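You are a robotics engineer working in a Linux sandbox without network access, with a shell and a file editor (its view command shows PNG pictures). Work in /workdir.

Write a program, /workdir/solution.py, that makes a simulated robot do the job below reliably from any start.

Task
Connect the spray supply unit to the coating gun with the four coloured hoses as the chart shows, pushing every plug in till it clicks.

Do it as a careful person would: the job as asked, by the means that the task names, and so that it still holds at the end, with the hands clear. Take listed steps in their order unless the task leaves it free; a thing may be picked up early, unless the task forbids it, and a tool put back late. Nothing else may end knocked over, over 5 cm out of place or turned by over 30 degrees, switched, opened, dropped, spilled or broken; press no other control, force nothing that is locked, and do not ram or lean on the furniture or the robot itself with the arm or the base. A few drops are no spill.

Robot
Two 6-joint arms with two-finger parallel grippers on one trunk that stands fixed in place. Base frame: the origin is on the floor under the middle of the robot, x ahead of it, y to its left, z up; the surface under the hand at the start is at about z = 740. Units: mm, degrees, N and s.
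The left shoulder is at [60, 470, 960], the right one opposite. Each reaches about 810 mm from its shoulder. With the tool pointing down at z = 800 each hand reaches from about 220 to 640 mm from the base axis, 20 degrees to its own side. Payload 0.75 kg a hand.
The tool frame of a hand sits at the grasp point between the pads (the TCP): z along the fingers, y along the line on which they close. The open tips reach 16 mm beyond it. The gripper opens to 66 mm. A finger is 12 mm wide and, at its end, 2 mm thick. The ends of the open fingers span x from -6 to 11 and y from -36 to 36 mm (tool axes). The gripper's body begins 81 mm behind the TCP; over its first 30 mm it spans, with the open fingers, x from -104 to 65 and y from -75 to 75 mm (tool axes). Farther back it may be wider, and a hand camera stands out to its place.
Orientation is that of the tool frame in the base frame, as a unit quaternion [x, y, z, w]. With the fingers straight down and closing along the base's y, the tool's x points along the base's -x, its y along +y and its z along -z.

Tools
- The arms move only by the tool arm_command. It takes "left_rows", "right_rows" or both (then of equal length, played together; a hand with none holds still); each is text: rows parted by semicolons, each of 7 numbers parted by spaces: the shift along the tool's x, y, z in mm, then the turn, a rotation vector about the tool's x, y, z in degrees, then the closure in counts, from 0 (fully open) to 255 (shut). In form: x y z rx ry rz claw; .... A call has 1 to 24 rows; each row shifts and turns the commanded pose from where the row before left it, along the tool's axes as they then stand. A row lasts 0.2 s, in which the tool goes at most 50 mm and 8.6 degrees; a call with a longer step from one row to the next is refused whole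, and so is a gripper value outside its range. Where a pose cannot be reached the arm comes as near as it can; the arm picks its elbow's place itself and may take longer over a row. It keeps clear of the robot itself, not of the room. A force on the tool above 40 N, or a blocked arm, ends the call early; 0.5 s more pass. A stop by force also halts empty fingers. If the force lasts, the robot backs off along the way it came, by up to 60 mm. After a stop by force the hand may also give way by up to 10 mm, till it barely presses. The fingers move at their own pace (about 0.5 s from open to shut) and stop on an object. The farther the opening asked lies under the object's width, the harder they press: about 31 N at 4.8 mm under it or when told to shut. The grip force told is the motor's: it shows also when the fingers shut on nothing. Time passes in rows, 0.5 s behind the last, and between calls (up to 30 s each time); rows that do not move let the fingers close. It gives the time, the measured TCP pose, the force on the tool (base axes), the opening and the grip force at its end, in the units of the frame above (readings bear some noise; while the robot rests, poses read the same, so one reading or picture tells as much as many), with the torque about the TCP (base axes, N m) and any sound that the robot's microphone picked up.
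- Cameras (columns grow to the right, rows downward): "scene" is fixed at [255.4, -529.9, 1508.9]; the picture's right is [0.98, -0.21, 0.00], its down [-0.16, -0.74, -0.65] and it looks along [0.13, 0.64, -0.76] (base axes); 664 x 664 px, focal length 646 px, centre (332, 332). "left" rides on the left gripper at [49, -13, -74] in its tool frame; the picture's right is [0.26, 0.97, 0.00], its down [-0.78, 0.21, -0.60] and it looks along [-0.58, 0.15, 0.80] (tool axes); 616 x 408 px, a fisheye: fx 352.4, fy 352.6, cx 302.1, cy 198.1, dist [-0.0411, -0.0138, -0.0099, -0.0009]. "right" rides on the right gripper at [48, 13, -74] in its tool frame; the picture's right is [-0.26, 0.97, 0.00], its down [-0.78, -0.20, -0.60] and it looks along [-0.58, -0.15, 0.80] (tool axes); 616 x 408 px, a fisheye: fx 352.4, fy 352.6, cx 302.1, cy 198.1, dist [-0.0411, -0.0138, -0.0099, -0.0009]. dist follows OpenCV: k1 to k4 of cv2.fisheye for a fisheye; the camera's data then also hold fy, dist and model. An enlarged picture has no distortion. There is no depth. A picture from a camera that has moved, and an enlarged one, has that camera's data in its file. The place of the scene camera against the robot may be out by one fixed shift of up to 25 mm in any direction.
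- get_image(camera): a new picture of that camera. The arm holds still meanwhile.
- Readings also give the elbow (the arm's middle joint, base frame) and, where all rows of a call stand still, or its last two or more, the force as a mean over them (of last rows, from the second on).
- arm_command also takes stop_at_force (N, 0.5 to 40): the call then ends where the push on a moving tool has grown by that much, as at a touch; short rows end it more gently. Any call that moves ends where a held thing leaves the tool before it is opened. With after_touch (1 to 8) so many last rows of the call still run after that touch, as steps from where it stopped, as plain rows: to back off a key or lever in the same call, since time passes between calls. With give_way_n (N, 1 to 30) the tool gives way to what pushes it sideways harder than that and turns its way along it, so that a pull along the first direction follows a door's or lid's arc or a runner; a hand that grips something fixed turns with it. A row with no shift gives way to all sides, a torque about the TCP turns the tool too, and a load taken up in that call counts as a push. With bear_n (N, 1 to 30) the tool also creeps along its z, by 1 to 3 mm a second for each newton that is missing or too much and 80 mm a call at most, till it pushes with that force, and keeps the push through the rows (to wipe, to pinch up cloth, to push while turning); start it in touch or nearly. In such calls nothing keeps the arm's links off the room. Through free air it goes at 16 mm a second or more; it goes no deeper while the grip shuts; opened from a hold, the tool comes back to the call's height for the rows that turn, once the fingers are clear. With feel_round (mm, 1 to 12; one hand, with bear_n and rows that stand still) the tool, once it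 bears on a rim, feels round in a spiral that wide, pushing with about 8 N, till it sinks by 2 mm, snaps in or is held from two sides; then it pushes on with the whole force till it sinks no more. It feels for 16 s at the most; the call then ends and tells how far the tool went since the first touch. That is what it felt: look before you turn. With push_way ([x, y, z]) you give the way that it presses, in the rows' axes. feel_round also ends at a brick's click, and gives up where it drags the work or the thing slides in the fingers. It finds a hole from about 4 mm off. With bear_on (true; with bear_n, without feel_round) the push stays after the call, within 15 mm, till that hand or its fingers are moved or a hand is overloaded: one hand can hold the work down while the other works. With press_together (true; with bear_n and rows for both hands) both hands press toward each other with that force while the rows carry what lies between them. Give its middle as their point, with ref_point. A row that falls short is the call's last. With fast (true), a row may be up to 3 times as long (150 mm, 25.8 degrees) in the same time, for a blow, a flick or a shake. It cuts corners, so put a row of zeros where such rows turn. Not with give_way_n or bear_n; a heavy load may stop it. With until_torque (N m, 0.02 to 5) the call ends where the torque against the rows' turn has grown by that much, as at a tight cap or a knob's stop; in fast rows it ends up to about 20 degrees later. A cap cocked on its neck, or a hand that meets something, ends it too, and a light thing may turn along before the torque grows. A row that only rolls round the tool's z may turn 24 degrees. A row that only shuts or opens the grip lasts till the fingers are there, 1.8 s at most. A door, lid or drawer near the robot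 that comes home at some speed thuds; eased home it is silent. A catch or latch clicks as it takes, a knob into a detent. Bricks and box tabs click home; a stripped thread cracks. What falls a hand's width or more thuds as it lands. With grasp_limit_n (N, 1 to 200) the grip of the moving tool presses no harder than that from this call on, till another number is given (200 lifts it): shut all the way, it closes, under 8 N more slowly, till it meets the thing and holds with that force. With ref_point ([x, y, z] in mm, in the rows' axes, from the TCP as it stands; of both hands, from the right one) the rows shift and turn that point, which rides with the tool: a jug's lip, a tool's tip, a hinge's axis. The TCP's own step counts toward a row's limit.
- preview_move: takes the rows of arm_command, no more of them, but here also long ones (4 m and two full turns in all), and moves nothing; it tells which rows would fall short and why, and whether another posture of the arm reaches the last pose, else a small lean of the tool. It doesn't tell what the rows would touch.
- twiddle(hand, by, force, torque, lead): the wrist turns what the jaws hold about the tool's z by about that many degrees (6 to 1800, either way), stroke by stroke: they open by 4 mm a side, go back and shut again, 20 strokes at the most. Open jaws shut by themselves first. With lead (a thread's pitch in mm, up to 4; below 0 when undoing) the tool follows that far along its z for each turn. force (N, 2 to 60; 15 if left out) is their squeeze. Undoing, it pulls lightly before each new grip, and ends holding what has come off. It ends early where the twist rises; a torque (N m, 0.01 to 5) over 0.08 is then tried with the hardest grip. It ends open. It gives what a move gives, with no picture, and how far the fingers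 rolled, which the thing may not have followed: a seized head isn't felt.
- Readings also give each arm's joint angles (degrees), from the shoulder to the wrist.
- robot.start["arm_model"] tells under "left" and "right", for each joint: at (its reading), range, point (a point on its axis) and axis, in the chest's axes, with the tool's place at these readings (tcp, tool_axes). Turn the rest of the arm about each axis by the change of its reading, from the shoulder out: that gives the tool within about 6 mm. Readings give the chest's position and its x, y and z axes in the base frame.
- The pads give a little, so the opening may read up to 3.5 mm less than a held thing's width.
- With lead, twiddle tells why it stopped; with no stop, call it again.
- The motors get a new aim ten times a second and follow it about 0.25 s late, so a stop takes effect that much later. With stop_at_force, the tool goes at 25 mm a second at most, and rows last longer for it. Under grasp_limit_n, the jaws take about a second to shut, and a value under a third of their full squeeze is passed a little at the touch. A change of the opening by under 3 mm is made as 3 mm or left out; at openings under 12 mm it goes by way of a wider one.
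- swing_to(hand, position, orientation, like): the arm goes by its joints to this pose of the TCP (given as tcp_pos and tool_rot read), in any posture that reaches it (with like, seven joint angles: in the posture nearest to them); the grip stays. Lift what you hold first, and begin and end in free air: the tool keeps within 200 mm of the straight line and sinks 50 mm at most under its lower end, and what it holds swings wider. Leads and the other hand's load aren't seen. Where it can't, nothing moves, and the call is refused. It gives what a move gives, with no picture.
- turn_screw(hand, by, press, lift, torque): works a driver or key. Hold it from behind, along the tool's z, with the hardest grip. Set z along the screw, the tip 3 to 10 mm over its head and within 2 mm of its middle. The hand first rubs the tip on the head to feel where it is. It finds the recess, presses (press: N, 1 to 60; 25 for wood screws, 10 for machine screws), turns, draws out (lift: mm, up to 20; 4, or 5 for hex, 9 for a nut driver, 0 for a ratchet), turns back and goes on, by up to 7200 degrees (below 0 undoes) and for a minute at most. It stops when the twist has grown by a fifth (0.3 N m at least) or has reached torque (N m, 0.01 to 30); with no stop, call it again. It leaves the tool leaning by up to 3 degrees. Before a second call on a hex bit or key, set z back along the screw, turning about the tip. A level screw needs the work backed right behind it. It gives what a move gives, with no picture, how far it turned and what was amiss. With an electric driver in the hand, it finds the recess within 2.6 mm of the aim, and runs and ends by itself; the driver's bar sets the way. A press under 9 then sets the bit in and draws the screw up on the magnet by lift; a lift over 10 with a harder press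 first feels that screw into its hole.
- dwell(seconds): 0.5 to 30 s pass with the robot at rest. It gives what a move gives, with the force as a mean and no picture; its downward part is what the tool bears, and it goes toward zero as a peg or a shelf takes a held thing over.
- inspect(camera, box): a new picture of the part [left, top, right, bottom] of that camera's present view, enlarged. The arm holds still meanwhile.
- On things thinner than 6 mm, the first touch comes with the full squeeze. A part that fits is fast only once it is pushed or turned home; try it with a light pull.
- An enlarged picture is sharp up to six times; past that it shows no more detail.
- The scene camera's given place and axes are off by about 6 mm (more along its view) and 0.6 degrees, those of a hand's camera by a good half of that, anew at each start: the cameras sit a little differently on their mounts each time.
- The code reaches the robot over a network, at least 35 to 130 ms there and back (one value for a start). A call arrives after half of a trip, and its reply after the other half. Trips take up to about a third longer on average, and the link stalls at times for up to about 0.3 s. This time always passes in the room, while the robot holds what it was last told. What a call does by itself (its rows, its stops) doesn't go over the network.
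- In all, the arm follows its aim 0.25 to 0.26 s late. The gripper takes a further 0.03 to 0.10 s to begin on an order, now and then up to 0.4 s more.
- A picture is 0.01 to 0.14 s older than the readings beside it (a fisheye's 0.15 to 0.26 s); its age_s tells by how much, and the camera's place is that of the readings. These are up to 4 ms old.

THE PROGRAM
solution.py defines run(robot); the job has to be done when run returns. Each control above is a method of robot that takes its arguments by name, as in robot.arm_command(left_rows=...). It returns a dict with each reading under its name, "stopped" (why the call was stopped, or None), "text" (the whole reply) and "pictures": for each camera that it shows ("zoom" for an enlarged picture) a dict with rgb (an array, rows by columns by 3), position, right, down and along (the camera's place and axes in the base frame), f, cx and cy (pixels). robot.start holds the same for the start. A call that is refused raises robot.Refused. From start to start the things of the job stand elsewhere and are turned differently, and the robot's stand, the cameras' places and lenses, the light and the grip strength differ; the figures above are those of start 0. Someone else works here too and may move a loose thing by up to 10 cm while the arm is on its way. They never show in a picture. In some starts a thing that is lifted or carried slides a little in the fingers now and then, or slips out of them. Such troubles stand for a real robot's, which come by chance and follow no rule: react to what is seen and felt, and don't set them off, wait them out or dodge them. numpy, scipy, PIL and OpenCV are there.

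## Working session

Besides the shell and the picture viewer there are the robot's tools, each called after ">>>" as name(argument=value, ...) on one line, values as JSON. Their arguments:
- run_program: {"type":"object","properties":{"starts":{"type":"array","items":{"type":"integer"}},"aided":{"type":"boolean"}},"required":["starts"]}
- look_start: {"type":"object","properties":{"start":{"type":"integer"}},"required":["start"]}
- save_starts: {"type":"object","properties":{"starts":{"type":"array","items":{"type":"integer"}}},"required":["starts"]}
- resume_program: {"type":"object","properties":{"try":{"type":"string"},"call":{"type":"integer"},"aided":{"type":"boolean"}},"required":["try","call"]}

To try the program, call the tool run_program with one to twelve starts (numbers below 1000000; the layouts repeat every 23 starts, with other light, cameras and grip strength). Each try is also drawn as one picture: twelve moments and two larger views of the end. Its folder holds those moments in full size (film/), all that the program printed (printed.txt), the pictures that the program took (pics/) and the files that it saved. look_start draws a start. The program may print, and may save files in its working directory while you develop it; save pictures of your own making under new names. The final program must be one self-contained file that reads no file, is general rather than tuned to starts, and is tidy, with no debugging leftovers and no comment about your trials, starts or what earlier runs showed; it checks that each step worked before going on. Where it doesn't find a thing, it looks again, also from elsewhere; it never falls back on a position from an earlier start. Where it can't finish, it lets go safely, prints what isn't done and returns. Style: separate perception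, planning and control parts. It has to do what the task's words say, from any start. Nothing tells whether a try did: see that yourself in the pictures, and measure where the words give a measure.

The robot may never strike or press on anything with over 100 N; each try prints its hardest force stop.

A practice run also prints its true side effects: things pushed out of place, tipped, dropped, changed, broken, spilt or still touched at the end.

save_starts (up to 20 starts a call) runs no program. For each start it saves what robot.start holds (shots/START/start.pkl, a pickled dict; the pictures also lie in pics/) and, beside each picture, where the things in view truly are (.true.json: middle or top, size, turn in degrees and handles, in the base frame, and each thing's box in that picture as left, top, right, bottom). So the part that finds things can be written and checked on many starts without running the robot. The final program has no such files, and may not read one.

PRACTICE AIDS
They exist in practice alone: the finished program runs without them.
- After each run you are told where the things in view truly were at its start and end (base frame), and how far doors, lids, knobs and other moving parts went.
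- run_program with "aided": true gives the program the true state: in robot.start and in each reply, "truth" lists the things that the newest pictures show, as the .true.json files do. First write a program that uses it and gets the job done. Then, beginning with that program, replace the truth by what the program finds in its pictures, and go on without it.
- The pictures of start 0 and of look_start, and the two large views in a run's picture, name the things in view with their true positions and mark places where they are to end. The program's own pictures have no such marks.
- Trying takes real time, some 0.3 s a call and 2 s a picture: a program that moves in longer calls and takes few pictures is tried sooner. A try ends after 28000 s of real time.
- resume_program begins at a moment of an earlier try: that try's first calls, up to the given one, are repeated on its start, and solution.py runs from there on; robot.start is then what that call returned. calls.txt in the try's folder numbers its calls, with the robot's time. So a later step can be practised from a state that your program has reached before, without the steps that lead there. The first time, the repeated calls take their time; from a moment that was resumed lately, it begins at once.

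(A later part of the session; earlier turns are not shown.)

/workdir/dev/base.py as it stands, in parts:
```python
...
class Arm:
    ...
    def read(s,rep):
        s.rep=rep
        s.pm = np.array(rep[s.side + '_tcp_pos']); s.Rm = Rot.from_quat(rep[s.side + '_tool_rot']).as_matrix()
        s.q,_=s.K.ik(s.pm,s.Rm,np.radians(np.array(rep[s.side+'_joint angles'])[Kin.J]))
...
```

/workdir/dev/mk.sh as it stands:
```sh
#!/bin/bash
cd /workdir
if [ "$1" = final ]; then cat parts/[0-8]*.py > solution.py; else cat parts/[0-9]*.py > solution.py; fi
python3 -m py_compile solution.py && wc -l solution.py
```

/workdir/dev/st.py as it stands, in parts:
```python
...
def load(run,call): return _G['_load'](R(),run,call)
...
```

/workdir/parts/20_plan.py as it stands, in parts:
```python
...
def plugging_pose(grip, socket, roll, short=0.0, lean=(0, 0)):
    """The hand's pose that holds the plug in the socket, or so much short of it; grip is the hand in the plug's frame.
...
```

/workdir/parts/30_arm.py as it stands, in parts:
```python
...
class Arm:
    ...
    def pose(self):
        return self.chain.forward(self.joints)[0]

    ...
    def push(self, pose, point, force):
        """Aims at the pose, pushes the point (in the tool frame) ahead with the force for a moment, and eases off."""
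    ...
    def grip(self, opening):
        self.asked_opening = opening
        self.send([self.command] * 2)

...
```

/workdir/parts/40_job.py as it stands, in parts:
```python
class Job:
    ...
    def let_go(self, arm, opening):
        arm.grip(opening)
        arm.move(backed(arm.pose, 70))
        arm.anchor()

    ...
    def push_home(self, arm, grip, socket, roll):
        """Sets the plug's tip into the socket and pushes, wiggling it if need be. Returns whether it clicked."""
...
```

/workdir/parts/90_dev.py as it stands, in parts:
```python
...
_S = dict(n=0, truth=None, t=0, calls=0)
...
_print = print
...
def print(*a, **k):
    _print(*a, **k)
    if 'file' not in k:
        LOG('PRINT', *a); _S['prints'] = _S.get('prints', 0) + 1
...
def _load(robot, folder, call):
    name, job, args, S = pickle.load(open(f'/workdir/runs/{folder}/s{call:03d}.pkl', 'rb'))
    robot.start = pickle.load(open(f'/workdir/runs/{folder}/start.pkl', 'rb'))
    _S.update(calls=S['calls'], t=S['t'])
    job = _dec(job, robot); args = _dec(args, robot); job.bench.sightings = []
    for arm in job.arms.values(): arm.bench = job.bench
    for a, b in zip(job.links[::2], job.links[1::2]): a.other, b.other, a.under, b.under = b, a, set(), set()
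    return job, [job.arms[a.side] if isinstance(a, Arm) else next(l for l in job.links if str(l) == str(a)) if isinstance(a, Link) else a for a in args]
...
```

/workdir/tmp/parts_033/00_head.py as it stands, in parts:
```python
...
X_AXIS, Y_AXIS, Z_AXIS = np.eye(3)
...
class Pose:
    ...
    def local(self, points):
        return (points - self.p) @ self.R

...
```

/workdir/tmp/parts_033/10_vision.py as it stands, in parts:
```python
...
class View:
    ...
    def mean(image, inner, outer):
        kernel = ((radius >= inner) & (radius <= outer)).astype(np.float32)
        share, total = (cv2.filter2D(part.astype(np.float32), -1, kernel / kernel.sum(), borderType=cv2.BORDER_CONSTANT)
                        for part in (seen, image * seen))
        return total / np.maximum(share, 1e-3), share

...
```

```bash
cd /workdir && cat dev/lg.sh; grep -n "CONNECT\|PRINT\|stand_out\|snap\|pop\|thud" runs/036_start115/log.txt | cut -c1-200 | head -60
```

```text
#!/bin/bash
# lg.sh run from to : compact log
awk -v a=$2 -v b=$3 '{n=substr($2,2)+0} n>=a && n<=b' /workdir/runs/$1/log.txt | sed -E 's/^ *[0-9.]+ //; s/ +/ /g; s/\[ /[/g; s/ \]/]/g; s/\. / /g; s/\.\]/]/g; s/ \(the readings are.*//; s/Grasp\(skew=([^,]*), pitch=([^,]*), roll=([^,]*), along=([^,]*), opening=([^)]*)\)/G(\1,\2,\3,\4,\5)/; s/the force on the tool passed its limit/force/' | cut -c1-${W:-190}
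100: 87.2 #55 CONNECT yellow hose to socket 2 of the supply unit 1 PRESHIFT
120:117.5 #76 CONNECT yellow hose to socket 1 of the gun unit 1 
145:149.6 #99     ['heard: snap'] stopped in row 3 (left hand): the force on the tool passed its limit at 40 N (the readings are from after the stop); the commanded pose is now the measured one
146:149.6 #99   l push 17 off [-1.9  0.2 -0.2] [-0.2  0.1  0.1] dq [-1.  1.  1.  1. -2.  1.] F [ 13.2 -14.9   1.8] ['snap'] stopped in row 3 (left hand): the force on the tool passed its limit at 40 N
149:153.1 #102 CONNECT yellow hose to socket 2 of the supply unit 2 
173:182.7 #124     ['heard: snap'] stopped in row 4 (left hand): the force on the tool passed its limit at 40 N (the readings are from after the stop); the commanded pose is now the measured one
174:182.7 #124   l push 17 off [-0.6 -0.5  0.3] [0.1 0.3 0.6] dq [ 0.  4. -7.  3.  7.  2.] F [ 0.5 -0.9  3.9] ['snap'] stopped in row 4 (left hand): the force on the tool passed its limit at 40 N (the
189:202.6 #135 CONNECT white hose to socket 2 of the gun unit 1 
216:240.3 #161 CONNECT white hose to socket 2 of the gun unit 2 
245:276.0 #186     ['heard: snap'] stopped in row 4 (left hand): the force on the tool passed its limit at 40 N (the readings are from after the stop); the commanded pose is now the measured one
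246:276.0 #186   l push 17 off [-2.   0.   0.4] [-0.1  0.1  0. ] dq [-0.  0.  0.  2. -1. -1.] F [ 4.4 -3.3 -2.3] ['snap'] stopped in row 4 (left hand): the force on the tool passed its limit at 40 N (
249:279.5 #189 CONNECT white hose to socket 4 of the supply unit 1 
273:309.1 #211     ['heard: snap'] stopped in row 4 (left hand): the force on the tool passed its limit at 40 N (the readings are from after the stop); the commanded pose is now the measured one
274:309.1 #211   l push 17 off [-0.6 -0.2 -0.6] [0.1 0.1 0.4] dq [-0.  5. -6.  1.  4.  1.] F [-4.7  4.2  2.4] ['snap'] stopped in row 4 (left hand): the force on the tool passed its limit at 40 N (the
286:329.5 #222 CONNECT red hose to socket 4 of the gun unit 1 
310:359.6 #242     ['heard: snap'] stopped in row 3 (right hand): the force on the tool passed its limit at 40 N (the readings are from after the stop); the commanded pose is now the measured one
311:359.6 #242   r push 17 off [-0.9  0.6  0.1] [ 0.2  0.1 -0.8] dq [-0.  4. -6.  1.  3.  7.] F [11.9 11.2 -1.2] ['snap'] stopped in row 3 (right hand): the force on the tool passed its limit at 40 N 
315:363.1 #245 CONNECT red hose to socket 3 of the supply unit 1 
341:396.1 #268     ['heard: snap'] None
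342:396.1 #268   l push 17 off [-0.9 -0.7  0.4] [-0.2 -0.2  0.3] dq [ 0.  2. -2. -5.  1.  9.] F [ 5.3 -6.2 -0.5] ['snap'] 
350:408.7 #276 CONNECT blue hose to socket 3 of the gun unit 1 
374:437.8 #297     ['heard: snap'] stopped in row 3 (right hand): the force on the tool passed its limit at 40 N (the readings are from after the stop); the commanded pose is now the measured one
375:437.8 #297   r push 17 off [-2.2 -0.2 -0.3] [ 0.2  0.1 -0.4] dq [-0.  0.  1.  0. -2.  4.] F [12.3 13.4  0.9] ['snap'] stopped in row 3 (right hand): the force on the tool passed its limit at 40 N 
379:441.5 #300 CONNECT blue hose to socket 1 of the supply unit 1 
405:474.2 #324     ['heard: snap'] stopped in row 4 (left hand): the force on the tool passed its limit at 40 N (the readings are from after the stop); the commanded pose is now the measured one
406:474.2 #324   l push 17 off [-0.4 -0.4  0.1] [-0.3  0.1  1. ] dq [ 2.  4. -6. 18.  3. -7.] F [-1.6  2.2  1.3] ['snap'] stopped in row 4 (left hand): the force on the tool passed its limit at 40 N (
414:481.1 #330   stand_out blue 1.6
418:481.1 #331   stand_out yellow 1.9
422:481.1 #332   stand_out red 2.0
426:481.1 #333   stand_out white 1.9
431:488.4 #336   stand_out blue 5.1
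435:488.4 #337   stand_out yellow 3.9
439:488.4 #338   stand_out red 3.7
443:488.4 #339   stand_out white 3.9
```

```bash
cd /workdir && for s in 101 108 104; do echo == $s; grep -n "CONNECT\|PRINT\|pop\|thud\|plan \|SLIDE" runs/036_start$s/log.txt | cut -c1-170 | grep -B5 -A4 "PRINT" | head -30; done; python dev/push3.py runs/036_* | tail -15
```

```text
== 101
286:329.7 #209   plan left Grasp(skew=0, pitch=22, roll=0, along=-3, opening=28) cost 0.0 True 0
290:335.5 #213   plan left Grasp(skew=0, pitch=22, roll=0, along=-3, opening=28) cost 0.0 True 0
312:360.5 #231 CONNECT blue hose to socket 3 of the gun unit 1 
316:367.7 #235   plan right Grasp(skew=20, pitch=38, roll=10, along=-7, opening=28) cost 12.8 True 0
320:371.4 #239   plan right Grasp(skew=20, pitch=38, roll=10, along=-7, opening=28) cost 9.6 True 0
332:389.9 #250 PRINT blue hose to socket 3 of the gun unit: the right arm was stopped: stopped in row 3 (right hand): the held thing left the tool; the commanded pose is 
333:389.9 #250 CONNECT blue hose to socket 3 of the gun unit 2 
336:393.9 #253   plan right Grasp(skew=10, pitch=38, roll=10, along=-3, opening=28) cost 7.6 True 0
340:397.7 #257   plan right Grasp(skew=10, pitch=30, roll=10, along=-7, opening=28) cost 6.7 True 0
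367:430.2 #280 CONNECT red hose to socket 4 of the gun unit 1 
== 108
87: 76.8 #42   plan left Grasp(skew=0, pitch=0, roll=15, along=0, opening=26) cost 1.3 False 0
91: 81.9 #46   plan left Grasp(skew=0, pitch=0, roll=15, along=0, opening=26) cost 1.3 False 0
109:110.9 #64 CONNECT yellow hose to socket 1 of the gun unit 1 
112:116.0 #67   plan left Grasp(skew=0, pitch=15, roll=-10, along=-7, opening=28) cost 2.7 True 0
116:121.0 #71   plan left Grasp(skew=0, pitch=15, roll=-10, along=-7, opening=28) cost 2.5 True 588
164:173.3 #103 PRINT yellow hose to socket 1 of the gun unit: the plug has moved too far in the fingers
165:173.3 #103 CONNECT white hose to socket 2 of the gun unit 1 
166:173.3 #104   plan left Grasp(skew=0, pitch=22, roll=0, along=-3, opening=28) cost 0.0 True 0
170:175.8 #108   plan left Grasp(skew=0, pitch=22, roll=0, along=-3, opening=28) cost 0.0 True 0
193:202.6 #126 CONNECT white hose to socket 4 of the supply unit 1 
== 104
325:379.8 #250   plan left Grasp(skew=0, pitch=22, roll=0, along=-3, opening=28) cost 0.0 True 0
329:384.1 #254   plan left Grasp(skew=0, pitch=22, roll=0, along=-3, opening=28) cost 0.0 True 0
355:416.5 #275 CONNECT red hose to socket 4 of the gun unit 1 
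356:416.5 #276   plan right Grasp(skew=20, pitch=22, roll=10, along=-7, opening=28) cost 7.4 True 0
360:420.1 #280   plan right Grasp(skew=20, pitch=38, roll=0, along=-7, opening=28) cost 6.9 True 0
379:445.9 #298 PRINT red hose to socket 4 of the gun unit: the plug lies badly in the fingers
380:445.9 #298 CONNECT red hose to socket 4 of the gun unit 2 
383:450.8 #301   plan right Grasp(skew=0, pitch=22, roll=0, along=-3, opening=28) cost 0.9 True 0
387:455.6 #305   plan right Grasp(skew=0, pitch=22, roll=0, along=-3, opening=28) cost 1.1 True 0
11 13 r 9 first-push 6 later 3 fail 0 dz -0.3
13 14 l 3 first-push 2 later 1 fail 0 dz 0.0
14 15 l 3 first-push 3 later 0 fail 0 dz 0.9
14 15 r 1 first-push 1 later 0 fail 0 dz 0.1
15 16 r 1 first-push 1 later 0 fail 0 dz 1.0
036_100 91 r [0.0, 30.0, 0.0, -3.0, 28.0] [1.0, 0.3, 9.9, 30.4] roll 25.0 n 4 True [-5.3, 0.1, -2.4]
036_101 84 r [0.0, 22.0, 0.0, -3.0, 28.0] [0.4, 0.1, 11.7, 23.4] roll 20.0 n 2 True [-4.8, 0.4, -1.0]
036_101 142 r [0.0, 22.0, 0.0, -3.0, 28.0] [1.2, 0.2, 10.0, 23.2] roll 5.0 n 2 True [-5.1, 0.4, -1.3]
036_101 272 r [10.0, 30.0, 10.0, -7.0, 28.0] [-4.5, 0.1, 15.3, 28.9] roll 0.0 n 1 True [0.0, -0.2, 1.0]
036_103 147 r [10.0, 22.0, 0.0, -3.0, 28.0] [3.1, 0.3, 9.4, 22.7] roll 25.0 n 2 True [-3.8, -0.4, 0.1]
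036_104 180 r [0.0, 30.0, 0.0, -3.0, 28.0] [1.4, 0.3, 11.5, 29.6] roll 30.0 n 2 True [-4.6, 0.5, -2.3]
036_108 267 l [0.0, 15.0, 10.0, -7.0, 28.0] [-2.7, 0.0, 13.0, 15.0] roll -20.0 n 2 True [-4.6, -0.7, 0.0]
036_112 96 r [0.0, 22.0, 0.0, -3.0, 28.0] [0.3, 0.3, 11.9, 21.7] roll 5.0 n 2 True [-4.4, 0.4, 0.0]
036_117 268 r [0.0, 22.0, 0.0, -3.0, 28.0] [1.2, 0.3, 9.5, 21.8] roll 0.0 n 2 True [-5.2, 0.1, -0.8]
036_79 198 l [0.0, 22.0, 0.0, -3.0, 28.0] [2.5, -0.0, 10.9, 22.4] roll -4.0 n 2 True [-4.3, -0.4, -0.5]
```

```bash
cd /workdir && W=220 dev/lg.sh 036_start115 288 300; ls runs/036_start115/s*.pkl | tr '\n' ' '; python - <<'E'
import pickle,glob
for f in sorted(glob.glob('/workdir/runs/036_start115/v33*.pkl')):
    d=pickle.load(open(f,'rb'))[0]
    t=d['_truth']
    if isinstance(t,dict): t=t.get('things',t)
    print(f[-8:], [(o['name'][:6],o['centre'],o['yaw'],o['tilt']) for o in t if 'plug' in o['name']])
    if f[-7:-4]=='336': print([o for o in t if 'blue hose plug' in o['name']][0]); print({o['name'] for o in t})
E
```

```text
#288 anchor moved [1.2 1.2 3.7]
#289 fit_plug v289 blue [432.4 -219 793.2] head -93.8 tilt 0.4 moved [0.4 -0.8 0.1] inhand [0.3 0.5 9.7] pitch 21.9 sup 0.83 match 0.46 TRUE [438.0, -219.0, 792.0] yaw 266.0 tilt 91 ERR [-5.6 0 1.2]
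#290 r move [443 -21.4 798.7] [0.4 23.9 15] err [0.8 -4.2 -2.2] [-0.4 0.1 -0.1] F [-12.7 -15.9 4.5] open 15.9
#291 fit_plug v291 blue [447.6 -23 787.7] head -0.4 tilt 1.8 moved [-0 -0 -0.1] inhand [0.3 0.4 9.8] pitch 21.8 sup 0.74 match 0.88 TRUE [454.0, -22.0, 786.0] yaw 0.0 tilt 92 ERR [-6.4 -1 1.7]
#291 fit_ring v291 [499.7 -23.5 792] guess [502.4 -23.6 790.5] sup 0.81
#292 r move [457.3 -26.2 800.3] [0.8 24 14.8] err [-1.3 0.2 -1] [-0.1 0.2 -0.1] F [-14.8 -17.2 4] open 15.9
#293 fit_plug v293 blue [459.6 -23 790.7] head 0.1 tilt 1.7 moved [-0.1 0 0.1] inhand [0.4 0.4 9.7] pitch 21.9 sup 0.78 match 0.88 TRUE [466.0, -23.0, 789.0] yaw 1.0 tilt 92 ERR [-6.4 -0 1.7]
#293 PUSH socket [499.2 -23.4 792.4] sup 0.76 vs bench [-3.1 0.3 1.9] roll 15 grip [-3.2 -0.4 9.1] [0.3 21.9 -0.1]
#294 r move [469.9 -26.1 801.4] [0.9 24 14.8] err [-1 0.2 -0.9] [-0.1 0.3 0.2] F [-15.2 -17.2 2.9] open 15.9
#295 r move [478.4 -26.1 801.4] [0.9 24 14.8] err [-3.6 -0.1 -1.3] [-0.3 0.6 0] F [-12.1 -11.3 6.4] open 15.9
#296 r push 6 off [-7.3 0.2 -0.5] [-0.2 0.3 -0.6] dq [3 1 -0 -4 5 11] F [4.8 9.1 4] [] 
#297 ['heard: snap'] stopped in row 3 (right hand): force at 40 N
#297 r push 17 off [-2.2 -0.2 -0.3] [0.2 0.1 -0.4] dq [-0 0 1 0 -2 4] F [12.3 13.4 0.9] ['snap'] stopped in row 3 (right hand): force at 40 N
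#298 r grip 26 25.8
#299 r move [453.5 -43.4 861.8] [0.3 23.6 14.7] err [0.7 3.8 12.3] [0.7 -1.2 0.2] F [15.1 17.2 -5.7] open 25.8
#300 anchor moved [-1.3 -1 -2.2]
#300 CONNECT blue hose to socket 1 of the supply unit 1 
runs/036_start115/s055.pkl runs/036_start115/s076.pkl runs/036_start115/s096.pkl runs/036_start115/s102.pkl runs/036_start115/s121.pkl runs/036_start115/s135.pkl runs/036_start115/s161.pkl runs/036_start115/s183.pkl runs/036_start115/s189.pkl runs/036_start115/s208.pkl runs/036_start115/s222.pkl runs/036_start115/s239.pkl runs/036_start115/s245.pkl runs/036_start115/s265.pkl runs/036_start115/s276.pkl runs/036_start115/s293.pkl runs/036_start115/s300.pkl runs/036_start115/s321.pkl runs/036_start115/start.pkl v330.pkl [('blue h', [494.0, 314.0, 790.0], -89.0, 90), ('blue h', [492.0, -23.0, 789.0], -91.0, 92), ('yellow', [494.0, 268.0, 790.0], -89.0, 90), ('yellow', [493.0, 68.0, 790.0], -87.0, 91), ('red ho', [494.0, 222.0, 790.0], -89.0, 91), ('red ho', [494.0, -68.0, 790.0], -92.0, 91), ('white ', [494.0, 176.0, 790.0], 90.0, 90), ('white ', [493.0, 23.0, 790.0], 90.0, 91)]
v331.pkl [('blue h', [494.0, 314.0, 790.0], -89.0, 90), ('blue h', [492.0, -23.0, 789.0], -91.0, 92), ('yellow', [494.0, 268.0, 790.0], -89.0, 90), ('yellow', [493.0, 68.0, 790.0], -87.0, 91), ('red ho', [494.0, 222.0, 790.0], -89.0, 91), ('red ho', [494.0, -68.0, 790.0], -92.0, 91), ('white ', [494.0, 176.0, 790.0], 90.0, 90), ('white ', [493.0, 23.0, 790.0], 90.0, 91)]
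v332.pkl [('blue h', [494.0, 314.0, 790.0], -89.0, 90), ('blue h', [492.0, -23.0, 789.0], -91.0, 92), ('yellow', [494.0, 268.0, 790.0], -89.0, 90), ('yellow', [493.0, 68.0, 790.0], -87.0, 91), ('red ho', [494.0, 222.0, 790.0], -89.0, 91), ('red ho', [494.0, -68.0, 790.0], -92.0, 91), ('white ', [494.0, 176.0, 790.0], 90.0, 90), ('white ', [493.0, 23.0, 790.0], 90.0, 91)]
v333.pkl [('blue h', [494.0, 314.0, 790.0], -89.0, 90), ('blue h', [492.0, -23.0, 789.0], -91.0, 92), ('yellow', [494.0, 268.0, 790.0], -89.0, 90), ('yellow', [493.0, 68.0, 790.0], -87.0, 91), ('red ho', [494.0, 222.0, 790.0], -89.0, 91), ('red ho', [494.0, -68.0, 790.0], -92.0, 91), ('white ', [494.0, 176.0, 790.0], 90.0, 90), ('white ', [493.0, 23.0, 790.0], 90.0, 91)]
v335.pkl [('blue h', [494.0, 314.0, 790.0], -89.0, 90), ('blue h', [492.0, -23.0, 789.0], -91.0, 92), ('yellow', [494.0, 268.0, 790.0], -89.0, 90), ('yellow', [493.0, 68.0, 790.0], -87.0, 91), ('red ho', [494.0, 222.0, 790.0], -89.0, 91), ('red ho', [494.0, -68.0, 790.0], -92.0, 91), ('white ', [494.0, 176.0, 790.0], 90.0, 90), ('white ', [493.0, 23.0, 790.0], 90.0, 91)]
v336.pkl [('blue h', [494.0, 314.0, 790.0], -89.0, 90), ('blue h', [492.0, -23.0, 789.0], -91.0, 92), ('yellow', [494.0, 268.0, 790.0], -89.0, 90), ('yellow', [493.0, 68.0, 790.0], -87.0, 91), ('red ho', [494.0, 222.0, 790.0], -89.0, 91), ('red ho', [494.0, -68.0, 790.0], -92.0, 91), ('white ', [494.0, 176.0, 790.0], 90.0, 90), ('white ', [493.0, 23.0, 790.0], 90.0, 91)]
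{'name': 'blue hose plug', 'centre': [494.0, 314.0, 790.0], 'size': [17.0, 15.0, 46.0], 'yaw': -89.0, 'tilt': 90, 'foot_top_z': [779.0, 801.0]}
{'brass basket nut', 'white hose plug', 'basket top plate', 'blue spray hose', 'yellow hose plug', 'blue hose plug', 'red hose plug', 'white spray hose', 'red spray hose', 'basket frame', 'yellow spray hose'}
v337.pkl [('blue h', [494.0, 314.0, 790.0], -89.0, 90), ('blue h', [492.0, -23.0, 789.0], -91.0, 92), ('yellow', [494.0, 268.0, 790.0], -89.0, 90), ('yellow', [493.0, 68.0, 790.0], -87.0, 91), ('red ho', [494.0, 222.0, 790.0], -89.0, 91), ('red ho', [494.0, -68.0, 790.0], -92.0, 91), ('white ', [494.0, 176.0, 790.0], 90.0, 90), ('white ', [493.0, 23.0, 790.0], 90.0, 91)]
v338.pkl [('blue h', [494.0, 314.0, 790.0], -89.0, 90), ('blue h', [492.0, -23.0, 789.0], -91.0, 92), ('yellow', [494.0, 268.0, 790.0], -89.0, 90), ('yellow', [493.0, 68.0, 790.0], -87.0, 91), ('red ho', [494.0, 222.0, 790.0], -89.0, 91), ('red ho', [494.0, -68.0, 790.0], -92.0, 91), ('white ', [494.0, 176.0, 790.0], 90.0, 90), ('white ', [493.0, 23.0, 790.0], 90.0, 91)]
v339.pkl [('blue h', [494.0, 314.0, 790.0], -89.0, 90), ('blue h', [492.0, -23.0, 789.0], -91.0, 92), ('yellow', [494.0, 268.0, 790.0], -89.0, 90), ('yellow', [493.0, 68.0, 790.0], -87.0, 91), ('red ho', [494.0, 222.0, 790.0], -89.0, 91), ('red ho', [494.0, -68.0, 790.0], -92.0, 91), ('white ', [494.0, 176.0, 790.0], 90.0, 90), ('white ', [493.0, 23.0, 790.0], 90.0, 91)]
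```

```bash
cd /workdir && cat > parts/95_exp.py <<'E'


def experiment(robot):
    job, (arm, grip, socket, roll) = _load(robot, '036_start115', 293)
    def tell(what):
        t = robot.get_image(camera='scene').get('truth')
        if isinstance(t, dict): t = t.get('things', t)
        _print(what, [(o['centre'], o['yaw'], o['tilt']) for o in t if o['name'] == 'blue hose plug'], arm.pose.p - _S['home'].p, arm.stopped, arm.sounds, arm.opening)
    _print(job.push_home(arm, grip, socket, roll)); tell('clicked')
    plug = grip.local(np.zeros(3)); socket = socket + 0.8 * Z_AXIS
    for force in (8, 14, 20):
        arm.push(plugging_pose(grip, socket, roll, 0), plug, force); tell(force)
    job.let_go(arm, 26); tell('let go')
E
dev/mk.sh; grep -n "^293\|^294\|^ *293\|^ *294" runs/036_start115/calls.txt | cut -c1-150
```

```text
1964 solution.py
293:293 431.4 s inspect
294:294 433.2 s arm_command
```

>>> resume_program(try="036_start115", call=293, aided=true)

```text
start 115: the program ran to its end; ended at 447 s after 16 calls; force stops 9, the hardest at 40 N; side effects: none; picture: runs/037_start115/film.png
truly, at the start (base frame, mm): blue spray hose middle [459.0, 17.0, 744.0]; blue hose plug middle [479.0, 273.0, 747.0], turned -5.0 degrees; blue hose plug middle [439.0, -240.0, 747.0], turned 176.0 degrees; yellow spray hose middle [299.0, 88.0, 744.0]; yellow hose plug middle [302.0, 345.0, 747.0], turned -1.0 degrees; yellow hose plug middle [296.0, -169.0, 747.0], turned 179.0 degrees; red spray hose middle [431.0, 92.0, 744.0]; red hose plug middle [444.0, 348.0, 747.0], turned 2.0 degrees; red hose plug middle [408.0, -164.0, 747.0], turned 177.0 degrees; white spray hose middle [401.0, 160.0, 746.0]; white hose plug middle [369.0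, 415.0, 748.0], turned -178.0 degrees; white hose plug middle [468.0, -86.0, 748.0], turned 19.0 degrees
truly, at the end (base frame, mm): blue spray hose middle [397.0, 137.0, 755.0]; blue hose plug middle [491.0, 347.0, 749.0], turned -41.0 degrees; blue hose plug middle [493.0, -23.0, 790.0], turned -91.0 degrees; yellow spray hose middle [375.0, 145.0, 768.0]; yellow hose plug middle [494.0, 268.0, 790.0], turned -89.0 degrees; yellow hose plug middle [493.0, 68.0, 790.0], turned -87.0 degrees; red spray hose middle [383.0, 92.0, 766.0]; red hose plug middle [494.0, 222.0, 790.0], turned -89.0 degrees; red hose plug middle [494.0, -68.0, 790.0], turned -92.0 degrees; white spray hose middle [365.0, 93.0, 770.0]; white hose plug middle [494.0, 176.0, 790.0], turned 90.0 degrees; white hose plug middle [493.0, 23.0, 790.0], turned 90.0 degrees; hose chart middle [753.0, 54.0, 885.0], turned -88.0 degrees; brass basket nut middle [512.0, -370.0, 746.0], turned 90.0 degrees; brass basket nut middle [512.0, -425.0, 746.0], turned 90.0 degrees; basket hanger rod middle [587.0, -450.0, 790.0], turned 90.0 degrees
True
clicked [([491.0, 347.0, 749.0], -41.0, 90), ([493.0, -23.0, 791.0], -91.0, 86)] [-0.7 -0.5  2.1] stopped in row 4 (right hand): the force on the tool passed its limit at 40 N (the readings are from after the stop); the commanded pose is now the measured one ['snap'] 15.9
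8 [([491.0, 347.0, 749.0], -41.0, 90), ([493.0, -23.0, 791.0], -90.0, 86)] [-0.7 -0.8  2.5] None ['snap'] 15.9
14 [([491.0, 347.0, 749.0], -41.0, 90), ([493.0, -23.0, 791.0], -90.0, 86)] [-0.5 -0.8  2.5] stopped in row 3 (right hand): the force on the tool passed its limit at 40 N (the readings are from after the stop); the commanded pose is now the measured one ['snap'] 15.9
20 [([491.0, 347.0, 749.0], -41.0, 90), ([493.0, -23.0, 791.0], -90.0, 86)] [-0.4 -0.6  2.4] stopped in row 4 (right hand): the force on the tool passed its limit at 40 N (the readings are from after the stop); the commanded pose is now the measured one ['snap'] 15.9
let go [([491.0, 347.0, 749.0], -41.0, 90), ([493.0, -23.0, 790.0], -91.0, 90)] [-26.1 -16.4  77.4] None ['snap'] 25.8
real 33 s from 20:38:45, sim 447 s, 309 calls {'arm_command': array([10. , 24.8]), 'get_image': array([5. , 7.1]), 'swing_to': array([1. , 0.7])}
```

```bash
cd /workdir && cat > dev/seat.py <<'E'
import sys,re,glob,pickle,numpy as np
rows=[]
for d in sys.argv[1:]:
    fs=sorted(glob.glob(d+'/v*.pkl'))
    if not fs: continue
    things={}
    for f in fs[-12:]:
        t=pickle.load(open(f,'rb'))[0]['_truth']
        if isinstance(t,dict): t=t.get('things',t)
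        c=[o for o in t or [] if 'plug' in o['name']]
        for col in ('blue','yellow','red','white'):
            cc=sorted([o for o in c if o['name'].startswith(col)],key=lambda o:-o['centre'][1])
            if len(cc)==2 and all(o['centre'][2]>785 for o in cc): things[col,'supply'],things[col,'gun']=cc
    cur=None; last={}
    for l in open(d+'/log.txt'):
        m=re.search(r'CONNECT (\w+) hose to socket \d of the (\w+)',l)
        if m: cur=m.groups()
        m=re.search(r"(\w) push (\S+) off \[([^\]]*)\].*\['snap'\] ?(.*)",l)
        if m: last[cur]=(m.group(1),[float(x) for x in m.group(3).split()],m.group(4)[:16])
    for k,(side,off,st) in last.items():
        if k in things:
            o=things[k]; x=o['centre'][0]; dx=x-(round((x-444)/50)*50+444)
            rows.append((dx,off[0],abs((o['yaw']%180)-90),abs(o['tilt']-90),d[-12:],k,side,st))
import collections
print(collections.Counter(r[0] for r in rows))
for dx in (0,-1,-2):
    r=np.array([x[1:4] for x in rows if x[0]==dx]); print(dx,len(r),'off',np.percentile(r[:,0],[5,25,50,75,95]),'yaw',r[:,1].mean())
for r in rows:
    if r[0]<=-2: print(r)
print(collections.Counter((r[7][:16],r[0]) for r in rows))
E
python dev/seat.py runs/033_* runs/034_* runs/036_*
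```

```text
Counter({0.0: 193, -1.0: 83, -2.0: 6})
0 193 off [-1.4  -0.9  -0.5  -0.2   0.74] yaw 1.217616580310881
-1 83 off [-1.99 -1.1  -0.6   0.2   2.43] yaw 2.108433734939759
-2 6 off [-2.65  -2.425 -1.5   -0.35  -0.125] yaw 3.5
(-2.0, -2.7, 4.0, 3, '/033_start72', ('white', 'gun'), 'r', 'stopped in row 3')
(-2.0, -0.8, 4.0, 1, '/033_start73', ('red', 'gun'), 'r', 'stopped in row 3')
(-2.0, -0.2, 5.0, 1, '/033_start90', ('blue', 'supply'), 'l', '')
(-2.0, -0.1, 3.0, 1, '034_start100', ('blue', 'supply'), 'l', 'stopped in row 3')
(-2.0, -2.5, 4.0, 3, '034_start104', ('blue', 'gun'), 'l', 'stopped in row 4')
(-2.0, -2.2, 1.0, 2, '036_start115', ('blue', 'gun'), 'r', 'stopped in row 3')
Counter({('stopped in row 3', 0.0): 78, ('', 0.0): 59, ('stopped in row 4', 0.0): 49, ('', -1.0): 33, ('stopped in row 3', -1.0): 31, ('stopped in row 4', -1.0): 17, ('stopped in row 5', 0.0): 6, ('stopped in row 3', -2.0): 4, ('stopped in row 5', -1.0): 2, ('', -2.0): 1, ('stopped in row 4', -2.0): 1, ('stopped in row 6', 0.0): 1})
```

```bash
cd /workdir && cat > dev/seat2.py <<'E'
import sys,re,glob,pickle,numpy as np
for d,col,unit in [('033_start72','white','gun'),('033_start73','red','gun'),('033_start90','blue','supply'),('034_start100','blue','supply'),('034_start104','blue','gun'),('036_start115','blue','gun')]:
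    prev=None; out=[]
    for f in sorted(glob.glob('runs/'+d+'/v*.pkl')):
        t=pickle.load(open(f,'rb'))[0]['_truth']
        if isinstance(t,dict): t=t.get('things',t)
        cc=sorted([o for o in t or [] if o['name']==col+' hose plug'],key=lambda o:-o['centre'][1])
        if len(cc)<2: continue
        o=cc[unit=='gun']
        s=(o['centre'][0],o['centre'][2],o['yaw'],o['tilt'])
        if o['centre'][2]>785 and (o['centre'][0]-444+6)%50<8 and s!=prev: out.append((f[-7:-4],s)); prev=s
    print(d,col,unit,out)
E
python dev/seat2.py
```

```text
033_start72 white gun [('094', (492.0, 789.0, -86.0, 93))]
033_start73 red gun [('135', (390.0, 794.0, 178.0, 91)), ('149', (494.0, 789.0, -90.0, 92)), ('197', (492.0, 788.0, -92.0, 95)), ('268', (492.0, 790.0, -95.0, 89)), ('283', (492.0, 790.0, -95.0, 90)), ('322', (492.0, 790.0, -94.0, 90)), ('376', (492.0, 790.0, -94.0, 91))]
033_start90 blue supply [('177', (494.0, 790.0, -90.0, 91)), ('279', (492.0, 790.0, -86.0, 90)), ('281', (492.0, 790.0, -85.0, 89))]
034_start100 blue supply [('164', (493.0, 790.0, -89.0, 89)), ('179', (493.0, 790.0, -88.0, 89)), ('181', (493.0, 790.0, -88.0, 90)), ('245', (493.0, 790.0, -87.0, 90)), ('274', (492.0, 791.0, -87.0, 88)), ('284', (492.0, 790.0, -87.0, 89)), ('286', (492.0, 791.0, -87.0, 88)), ('301', (492.0, 790.0, -87.0, 89))]
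034_start104 blue gun [('284', (542.0, 789.0, -94.0, 93))]
036_start115 blue gun [('289', (438.0, 792.0, 176.0, 91)), ('303', (492.0, 789.0, -90.0, 92)), ('329', (492.0, 789.0, -91.0, 92))]
```

```bash
cd /workdir && rm parts/95_exp.py; W=210 dev/lg.sh 036_start101 239 251; echo; W=210 dev/lg.sh 036_start108 71 103; echo; W=210 dev/lg.sh 036_start104 280 298
```

```text
#239 plan right G(20,38,10,-7,28) cost 9.6 True 0
#239 spot (array([379.9, -144 , 748.5]), np.float64(-55.84575263242755))
#240 r move [419.2 -108.7 791.5] [-35.8 38 10] err [-0.8 1.5 1.9] [0.9 0.1 0] F [-4.2 -4.9 4.7] open 27.7
#241 fit_plug v241 blue [447.2 -121 752.4] head -55.5 tilt -0.1 moved [-0.7 3 -0.6] inhand [0.4 -2.3 51.8] pitch 31.7 sup 0.87 match 0.80 TRUE [442.0, -122.0, 749.0] yaw -56.0 tilt 90 ERR [5.2 1 3.4]
#242 r move [428.9 -110.3 777] [-35.5 38 10] err [0.1 -1.3 -0.8] [-0.1 0.3 0] F [-9.2 -13.4 5.4] open 27.7
#243 r move [438.8 -114.5 763.7] [-35.5 38 10] err [-1.2 -0.1 -0.2] [-0.3 0.3 0.2] F [-9.6 -12.7 7.8] open 27.7
#244 r grip 19.0 19.7
#245 r move [439.3 -114.7 763] [-35.5 38 10] err [-1.3 1.1 0.5] [0.3 0.1 -0.2] F [-8.7 -9.1 8] open 19.7
#246 r grip 0 18.5
#247 [] stopped in row 3 (right hand): the held thing left the tool; the commanded pose is now the measured one
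#248 r grip 28 27.9
#249 r move [362.7 -83.3 848.1] [-35.8 38 8.9] err [-0.2 1.9 1.8] [-0.3 -0.6 0.6] F [-1.7 -3.3 -8.7] open 27.9
#250 PRINT blue hose to socket 3 of the gun unit: the right arm was stopped: stopped in row 3 (right hand): the held thing left the tool; the commanded pose is now the measured one
#250 CONNECT blue hose to socket 3 of the gun unit 2 
#251 r move [281.2 -59.8 964.4] [0 -18 0] err [-1.8 -0.4 1.8] [-0.2 0.1 0] F [-13.4 -18.1 -5.3] open 65.9

#71 plan left G(0,15,-10,-7,28) cost 2.5 True 588
#71 spot (array([358 , 62.1, 748.5]), np.float64(-89.99999999999999))
#72 l move [251.2 15 796.2] [-103.1 15 -10] err [0.8 0.1 4.8] [-0.6 -0.1 -0] F [2.9 -2.1 4.3] open 28.0
#73 fit_plug v73 yellow [241.4 2.5 750.9] head -103.3 tilt -0.7 moved [1.3 0.4 -0.8] inhand [-0.3 2.2 52.9] pitch 16.3 sup 0.91 match 0.90 TRUE [238.0, -1.0, 749.0] yaw 256.0 tilt 90 ERR [3.4 3.5 1.9]
#74 l move [248.6 11.6 778.3] [-103.3 15 -10] err [-1.8 2.6 -2.9] [0.6 0.4 -0.3] F [-7.7 14.8 3.8] open 28.0
#75 l move [248.6 11.6 778.3] [-103.3 15 -10] err [-1.1 1.2 -2.6] [0.5 0.2 0.6] F [-1 0.6 -5.8] open 28.0
#76 l move [248.6 11.6 778.3] [-103.3 15 -10] err [-0.1 0.1 -1.8] [-0.1 0 -0.2] F [0.6 -2.3 -5.9] open 28.0
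#77 l move [244.7 7.9 762] [-103.3 15 -10] err [-1.3 1.2 -0.7] [0.2 0.1 -0.2] F [-6 12.8 4.8] open 28.0
#78 l grip 19.0 19.0
#79 l move [244.5 7.7 761.1] [-103.3 15 -10] err [-0.1 -0.3 -0] [-0 -0 -0.1] F [3.3 -5.9 -0.7] open 19.0
#80 l grip 0 14.0
#81 l move [256.6 18.5 815.5] [-103.1 15.2 -9.9] err [0.4 -0.5 -1.3] [-0 -0.4 0] F [9.6 -16.7 -7.5] open 14.0
#83 fit_plug v83 yellow [251.6 12.2 800.6] head -104.1 tilt -7.1 moved [-1.3 -1.6 -5] inhand [-3.4 -0.1 15.3] pitch 22.3 sup 0.50 match 0.76 TRUE [250.0, 11.0, 799.0] yaw 255.0 tilt 90 ERR [1.6 1.2 1.6]
#83 fit_plug v83 yellow [253.4 15.9 807.1] head -107.4 tilt -25.6 moved [0.5 2.2 1.5] inhand [-1.1 -0.2 8] pitch 41.0 sup 0.53 match 0.64 TRUE [250.0, 11.0, 799.0] yaw 255.0 tilt 90 ERR [3.4 4.9 8.1]
#83 fit_plug v83 yellow [252.5 18 802.5] head -103.4 tilt 14.0 moved [-0.5 4.3 -3.1] inhand [1.9 -0.9 12.1] pitch 1.4 sup 0.38 match 0.92 TRUE [250.0, 11.0, 799.0] yaw 255.0 tilt 90 ERR [2.5 7 3.5]
#83 fit_plug v83 yellow [253.1 15.5 807.1] head -106.9 tilt -27.1 moved [0.2 1.8 1.5] inhand [-1.6 -0.5 8.1] pitch 42.4 sup 0.56 match 0.61 TRUE [250.0, 11.0, 799.0] yaw 255.0 tilt 90 ERR [3.1 4.5 8.1]
#83 fit_plug v83 yellow [253.6 19.8 803.8] head -100.8 tilt 32.8 moved [0.7 6 -1.7] inhand [3.4 -0.4 10.2] pitch -17.6 sup 0.24 match 0.92 TRUE [250.0, 11.0, 799.0] yaw 255.0 tilt 90 ERR [3.6 8.8 4.8]
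#85 l move [395.5 113.9 781.9] [-1.1 44.4 0] err [0.2 2.3 -0.3] [0.1 0.1 0.3] F [-7.1 10.4 6.6] open 14.0
#86 fit_plug v86 yellow [400.1 115.1 777.2] head -0.2 tilt 3.1 moved [-2 -0.4 -0] inhand [-0.2 -0.9 6.7] pitch 41.2 sup 0.54 match 0.62 TRUE [409.0, 113.0, 771.0] yaw 11.0 tilt 118 ERR [-8.9 2.1 6.2]
#86 fit_plug v86 yellow [404.9 115.5 777.4] head -0.3 tilt -1.4 moved [2.8 0 0.1] inhand [-3.7 -0.4 10] pitch 45.7 sup 0.36 match 0.64 TRUE [409.0, 113.0, 771.0] yaw 11.0 tilt 118 ERR [-4.1 2.5 6.4]
#86 fit_plug v86 yellow [401.2 115.2 777.2] head -0.1 tilt 2.5 moved [-0.9 -0.3 -0.1] inhand [-0.9 -0.8 7.5] pitch 41.8 sup 0.52 match 0.62 TRUE [409.0, 113.0, 771.0] yaw 11.0 tilt 118 ERR [-7.8 2.2 6.2]
#86 fit_plug v86 yellow [400.1 115.3 778.6] head -0.1 tilt -22.4 moved [-2.1 -0.1 1.4] inhand [-1 -0.7 5.7] pitch 66.7 sup 0.37 match 0.33 TRUE [409.0, 113.0, 771.0] yaw 11.0 tilt 118 ERR [-8.9 2.3 7.6]
#86 fit_plug v86 yellow [402.6 115.1 777.5] head -1.2 tilt 43.1 moved [0.5 -0.4 0.3] inhand [-2.1 -0.8 8.3] pitch 1.2 sup 0.33 match 0.66 TRUE [409.0, 113.0, 771.0] yaw 11.0 tilt 118 ERR [-6.4 2.1 6.5]
#86 fit_ring v86 [454.3 122.1 790.6] guess [458 121.3 790.5] sup 0.80
#87 l move [410.8 123.1 795] [-0.6 43.2 -0.5] err [0.7 -2 -0.8] [-0.2 -0.1 0.2] F [-1.3 2.4 -8.7] open 14.0
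#88 fit_plug v88 yellow [415.5 120 790] head 0.2 tilt 2.1 moved [-0.5 -0 0.1] inhand [0.2 -0.9 6.3] pitch 41.3 sup 0.56 match 0.51 TRUE [425.0, 117.0, 783.0] yaw 11.0 tilt 117 ERR [-9.5 3 7]
#88 fit_plug v88 yellow [418.3 120.4 790.2] head -1.0 tilt -1.6 moved [2.2 0.4 0.3] inhand [-2 -0.5 8] pitch 45.0 sup 0.35 match 0.64 TRUE [425.0, 117.0, 783.0] yaw 11.0 tilt 117 ERR [-6.7 3.4 7.2]
#88 fit_plug v88 yellow [418.1 120.2 792.8] head 0.9 tilt 19.6 moved [2.1 0.1 2.8] inhand [-3.6 -0.8 6.1] pitch 23.8 sup 0.27 match 0.85 TRUE [425.0, 117.0, 783.0] yaw 11.0 tilt 117 ERR [-6.9 3.2 9.8]
#88 fit_plug v88 yellow [412.6 118.6 789.5] head 1.7 tilt -28.6 moved [-3.4 -1.5 -0.4] inhand [2.6 -2.4 4.7] pitch 71.9 sup 0.30 match 0.51 TRUE [425.0, 117.0, 783.0] yaw 11.0 tilt 117 ERR [-12.4 1.6 6.5]
#88 fit_plug v88 yellow [419.2 120.3 789.8] head 0.4 tilt 41.8 moved [3.2 0.3 -0.1] inhand [-2.4 -0.6 9] pitch 1.6 sup 0.35 match 0.78 TRUE [425.0, 117.0, 783.0] yaw 11.0 tilt 117 ERR [-5.8 3.3 6.8]
#88 PUSH socket [454.3 122.3 791.6] sup 0.68 vs bench [-3.7 4 1.1] roll -1 grip [-4 0.9 4.9] [-0.6 41.3 0.5]
#89 l move [424.3 123.3 796.7] [-0.6 43.3 -0.4] err [-0.7 -0.7 -1.5] [0.1 0.3 0] F [-11.1 11.1 5.3] open 14.0
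#90 l move [432.8 123.3 796.7] [-0.6 43.3 -0.4] err [-6.6 -0.3 -4.5] [0.2 0.8 0.2] F [-16.3 13.4 6.5] open 14.0
#91 l push 6 off [-12.4 -0.8 -5.1] [0.3 0.8 -0] dq [7 4 4 7 1 2] F [-14.1 10.1 -0.1] [] 
#92 l push -2 off [-30.9 -2.2 -2.2] [0.1 0.3 -0.1] dq [0 -2 -1 -5 1 3] F [0.1 -3 -2.3] [] 
#93 l move [394.3 123.3 795.9] [-0.6 43.3 -0.4] err [3 -1.4 4.1] [-0.5 -0.6 0.2] F [8.1 -13.1 -9] open 13.7
#95 l move [411.3 123.3 795.9] [-0.6 43.3 -0.4] err [0.8 0.9 1.1] [-0 -0.3 0.1] F [-9.4 11.1 4.9] open 13.7
#96 fit_plug v96 yellow [416.1 122 795] head -3.8 tilt 7.8 moved [0.1 -1 2.4] inhand [-1.5 -1.9 4.7] pitch 35.8 sup 0.31 match 0.85 TRUE [425.0, 121.0, 786.0] yaw 14.0 tilt 119 ERR [-8.9 1 9]
#96 fit_plug v96 yellow [422 121.3 795.4] head -0.8 tilt 3.0 moved [5.9 -1.7 2.8] inhand [-6 -2.6 8.5] pitch 40.7 sup 0.35 match 0.75 TRUE [425.0, 121.0, 786.0] yaw 14.0 tilt 119 ERR [-3 0.3 9.4]
#96 fit_plug v96 yellow [419.2 122 793] head -3.1 tilt 17.8 moved [3.1 -1 0.4] inhand [-2.4 -1.9 8.2] pitch 25.9 sup 0.32 match 0.89 TRUE [425.0, 121.0, 786.0] yaw 14.0 tilt 119 ERR [-5.8 1 7]
#96 fit_plug v96 yellow [411.2 121.7 792.3] head 1.1 tilt -28.5 moved [-4.9 -1.2 -0.3] inhand [3.9 -2.2 3.2] pitch 72.1 sup 0.31 match 0.51 TRUE [425.0, 121.0, 786.0] yaw 14.0 tilt 119 ERR [-13.8 0.7 6.3]
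#96 fit_plug v96 yellow [417 121.8 791.4] head -4.7 tilt 31.8 moved [0.9 -1.1 -1.2] inhand [0.4 -2 7.9] pitch 11.8 sup 0.38 match 0.75 TRUE [425.0, 121.0, 786.0] yaw 14.0 tilt 119 ERR [-8 0.8 5.4]
#97 l move [408 124.2 797.1] [-0.5 43.6 -0.5] err [1.9 -1.6 1.5] [-0 -0 0] F [8.5 -11.7 -10.2] open 13.7
#99 l move [358 76.7 791.8] [-90 15 0] err [0 1.5 -1.1] [0.3 -0.4 0] F [-9 12.7 4] open 13.7
#100 l move [358 68.9 762.8] [-90 15 0] err [0.2 1.9 1.5] [0.3 0.1 0.1] F [-10.7 13.9 8.1] open 13.7
#101 l grip 28 27.7
#102 l move [358.2 87.6 830.7] [-90.5 15.2 -0.2] err [0.4 0.3 0] [0 -0.1 -0.3] F [11.4 -13.4 -5.8] open 27.7
#103 anchor moved [-0.5 1.8 -1.1]
#103 PRINT yellow hose to socket 1 of the gun unit: the plug has moved too far in the fingers
#103 CONNECT white hose to socket 2 of the gun unit 1 

#280 plan right G(20,38,0,-7,28) cost 6.9 True 0
#280 spot (array([470.3, -157.9, 748.5]), np.float64(-55.0))
#281 r move [511 -118.9 791.1] [-33.2 38 0] err [4.5 4.6 5.4] [1.3 -0.2 -0.2] F [-16 -17.1 4.8] open 27.8
#282 fit_plug v282 red [535.6 -136 751.9] head -53.2 tilt -0.3 moved [0 1.9 -1.7] inhand [4.7 -8.7 52.5] pitch 34.7 sup 0.92 match 0.92 TRUE [539.0, -140.0, 749.0] yaw -53.0 tilt 90 ERR [-3.4 4 2.9]
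#283 r move [520.3 -123.1 775.3] [-33.2 38 0] err [-1.2 1 -0] [-0.1 -0 0.3] F [-5.7 -5.2 5.8] open 27.8
#284 r move [529.5 -129.2 761.1] [-33.2 38 0] err [1.2 1.8 1.7] [0.4 -0.2 0.4] F [-15.8 -16.7 6.8] open 27.8
#285 r move [529.5 -129.2 761.1] [-33.2 38 0] err [0.3 0.4 1.1] [0.1 -0.2 0] F [-2 -4.3 4.1] open 27.8
#286 r grip 0 15.3
#287 r move [500.7 -110 806.7] [-33.4 38.3 -0] err [-2.5 -2.7 -16.5] [-1.2 1.1 -0.3] F [16.9 19.3 -10.6] open 14.0
#288 anchor moved [-3.8 1.4 5.3]
#289 fit_plug v289 red [505.1 -118.5 781.1] head -35.6 tilt -0.1 moved [2.5 -1.9 -5.4] inhand [-0.8 -0.1 19.1] pitch 38.2 sup 0.86 match 0.66 TRUE [508.0, -122.0, 779.0] yaw -36.0 tilt 90 ERR [-2.9 3.5 2.1]
#290 r move [494.4 -111.2 795.5] [-33.4 38.2 -1.7] err [-3.2 -0 -1.7] [-0.4 0.2 0.2] F [10.7 13.2 -4.5] open 14.0
#291 r move [453 -133.1 784.4] [-55 38 0] err [-2.5 -0.6 4.2] [0.1 -0.4 0] F [3.8 2 2.3] open 14.0
#292 r move [463.6 -148.3 760.8] [-55 38 0] err [-2.7 2.6 5.3] [0.5 -0.5 0.2] F [1.7 5.9 4.7] open 14.0
#293 r move [463.6 -148.3 760.8] [-55 38 0] err [-2.2 1.2 4.6] [-0.2 0 0.4] F [-15.1 -16 8.7] open 14.0
#294 r move [463.6 -148.3 760.8] [-55 38 0] err [-1.7 1.1 4.5] [-0.1 -0.2 0.2] F [-16 -14.6 12.5] open 14.0
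#295 r move [463.6 -148.3 760.8] [-55 38 0] err [-0.3 1.6 4.2] [-0.1 -0.4 0.3] F [-15.4 -15.8 14.1] open 14.0
#296 r grip 28 28.2
#297 r move [440.3 -113.8 814.5] [-54.8 38.1 0.1] err [-0.8 -5 -11.4] [-1.1 0.9 -0.1] F [-1.4 -4 -8.7] open 27.9
#298 PRINT red hose to socket 4 of the gun unit: the plug lies badly in the fingers
#298 CONNECT red hose to socket 4 of the gun unit 2 
```

```bash
cd /workdir && cat > dev/opn.py <<'E'
import sys,re,numpy as np,collections
rows=[]
for d in sys.argv[1:]:
    txt=open(d+'/log.txt').read()
    ops=[]
    for seg in re.split(r'(?=CONNECT)',txt)[1:]:
        m=re.search(r'(\w) grip 0 (\S+)\n(?:.*SLIDE.*\n)?(?:.* move .*\n)*?.* move .* open (\S+)\n(?!.* move )',seg)
        plans=re.findall(r'plan (\w+) Grasp\((.*?)\) cost \S+ (\w+)',seg)
        if not m or not plans or plans[-1][2]!='True': continue
        f=re.findall(r'fit_plug.*inhand \[([^\]]*)\] pitch (\S+) sup (\S+)',seg[m.end():])
        if not f: continue
        ok='snap' in seg and 'PRINT' not in seg
        rows.append((float(m.group(3)),float(m.group(2)),float(f[0][0].split()[2]),float(f[0][2]),ok,len(re.findall('PUSH',seg)),d[-12:],re.sub('[a-z]+=','',plans[-1][1]),len(f)))
rows.sort()
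print(len(rows),np.percentile([r[0] for r in rows],[1,5,25,50,75,95,99]))
for r in rows[:22]: print(r)
print('others bad:')
for r in rows[22:]:
    if not r[4] or r[5]>1: print(r)
E
python dev/opn.py runs/033_* runs/034_* runs/036_*
```

```text
292 [13.8 13.9 14.4 15.7 15.8 16.  16. ]
(13.7, 13.7, 11.6, 0.84, True, 1, '036_start108', '0, 22, 0, -3, 28', 3)
(13.8, 13.8, 8.9, 0.89, True, 1, '036_start116', '0, 22, 0, -3, 28', 3)
(13.8, 13.8, 9.6, 0.83, True, 1, '036_start118', '0, 30, 0, -3, 28', 3)
(13.8, 13.8, 9.9, 0.85, True, 1, '036_start103', '0, 22, 0, -3, 28', 3)
(13.8, 13.8, 10.6, 0.88, True, 1, '036_start118', '0, 22, 0, -3, 28', 27)
(13.8, 13.8, 11.1, 0.87, True, 1, '034_start112', '0, 22, 0, -3, 28', 5)
(13.8, 13.8, 11.2, 0.83, True, 1, '034_start114', '0, 22, 0, -3, 28', 27)
(13.8, 13.8, 11.7, 0.83, True, 1, '034_start105', '-20, 38, 0, -3, 28', 27)
(13.8, 13.8, 13.2, 0.83, True, 2, '036_start118', '0, 38, 0, -7, 28', 4)
(13.8, 13.8, 13.3, 0.84, True, 1, '/033_start74', '-10, 15, -10, -7, 28', 3)
(13.8, 13.8, 14.2, 0.73, True, 1, '034_start107', '-20, 38, -10, -3, 28', 27)
(13.8, 13.8, 14.9, 0.92, True, 1, '/033_start76', '-20, 22, -18, -3, 28', 3)
(13.8, 14.7, 12.9, 0.86, True, 1, '034_start114', '0, 15, 0, -3, 28', 3)
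(13.9, 13.9, 9.5, 0.85, True, 1, '/036_start90', '0, 22, 0, -3, 28', 27)
(13.9, 13.9, 9.6, 0.87, True, 1, '036_start117', '0, 22, 0, -3, 28', 3)
(13.9, 13.9, 9.8, 0.86, True, 1, '036_start117', '0, 22, 0, -3, 28', 3)
(13.9, 13.9, 10.7, 0.85, True, 1, '/036_start79', '0, 22, 0, -3, 28', 27)
(13.9, 13.9, 11.0, 0.86, True, 1, '/036_start79', '0, 22, 0, -3, 28', 3)
(13.9, 13.9, 11.1, 0.85, True, 1, '/033_start74', '0, 22, 0, -3, 28', 3)
(13.9, 13.9, 11.2, 0.85, True, 1, '/033_start90', '0, 22, 0, -3, 28', 3)
(13.9, 13.9, 11.5, 0.86, True, 1, '/033_start73', '0, 22, 0, -3, 28', 3)
(13.9, 13.9, 12.0, 0.86, True, 1, '/033_start74', '0, 30, 0, -3, 28', 3)
others bad:
(13.9, 14.8, 17.0, 0.82, False, 2, '034_start106', '-20, 22, -10, -3, 28', 4)
(14.0, 14.0, 9.0, 0.81, True, 2, '036_start108', '0, 22, 0, -3, 28', 4)
(14.0, 14.0, 12.0, 0.85, False, 0, '/033_start82', '-20, 38, 0, -3, 28', 4)
(14.0, 14.0, 13.7, 0.75, False, 0, '/033_start86', '-20, 38, 0, -3, 28', 4)
(14.0, 14.0, 15.3, 0.5, False, 1, '036_start108', '0, 15, -10, -7, 28', 20)
(14.0, 15.3, 19.1, 0.86, False, 0, '036_start104', '20, 38, 0, -7, 28', 1)
(14.1, 14.1, 14.0, 0.84, False, 0, '/033_start84', '-20, 38, 0, -3, 28', 4)
(14.1, 14.2, 15.2, 0.82, False, 0, '/033_start69', '-20, 38, 0, -7, 28', 4)
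(14.1, 15.4, 15.3, 0.84, False, 3, '/033_start76', '0, 15, 10, -7, 28', 9)
(15.6, 15.6, 14.6, 0.77, True, 2, '/033_start86', '0, 22, 0, -7, 28', 4)
(15.7, 16.0, 15.1, 0.73, False, 1, '034_start112', '0, 38, 0, -3, 28', 65)
(15.8, 15.8, 9.1, 0.81, True, 2, '036_start103', '10, 22, 0, -3, 28', 4)
(16.0, 16.0, 13.8, 0.8, False, 1, '034_start112', '0, 22, 0, -3, 22', 65)
```

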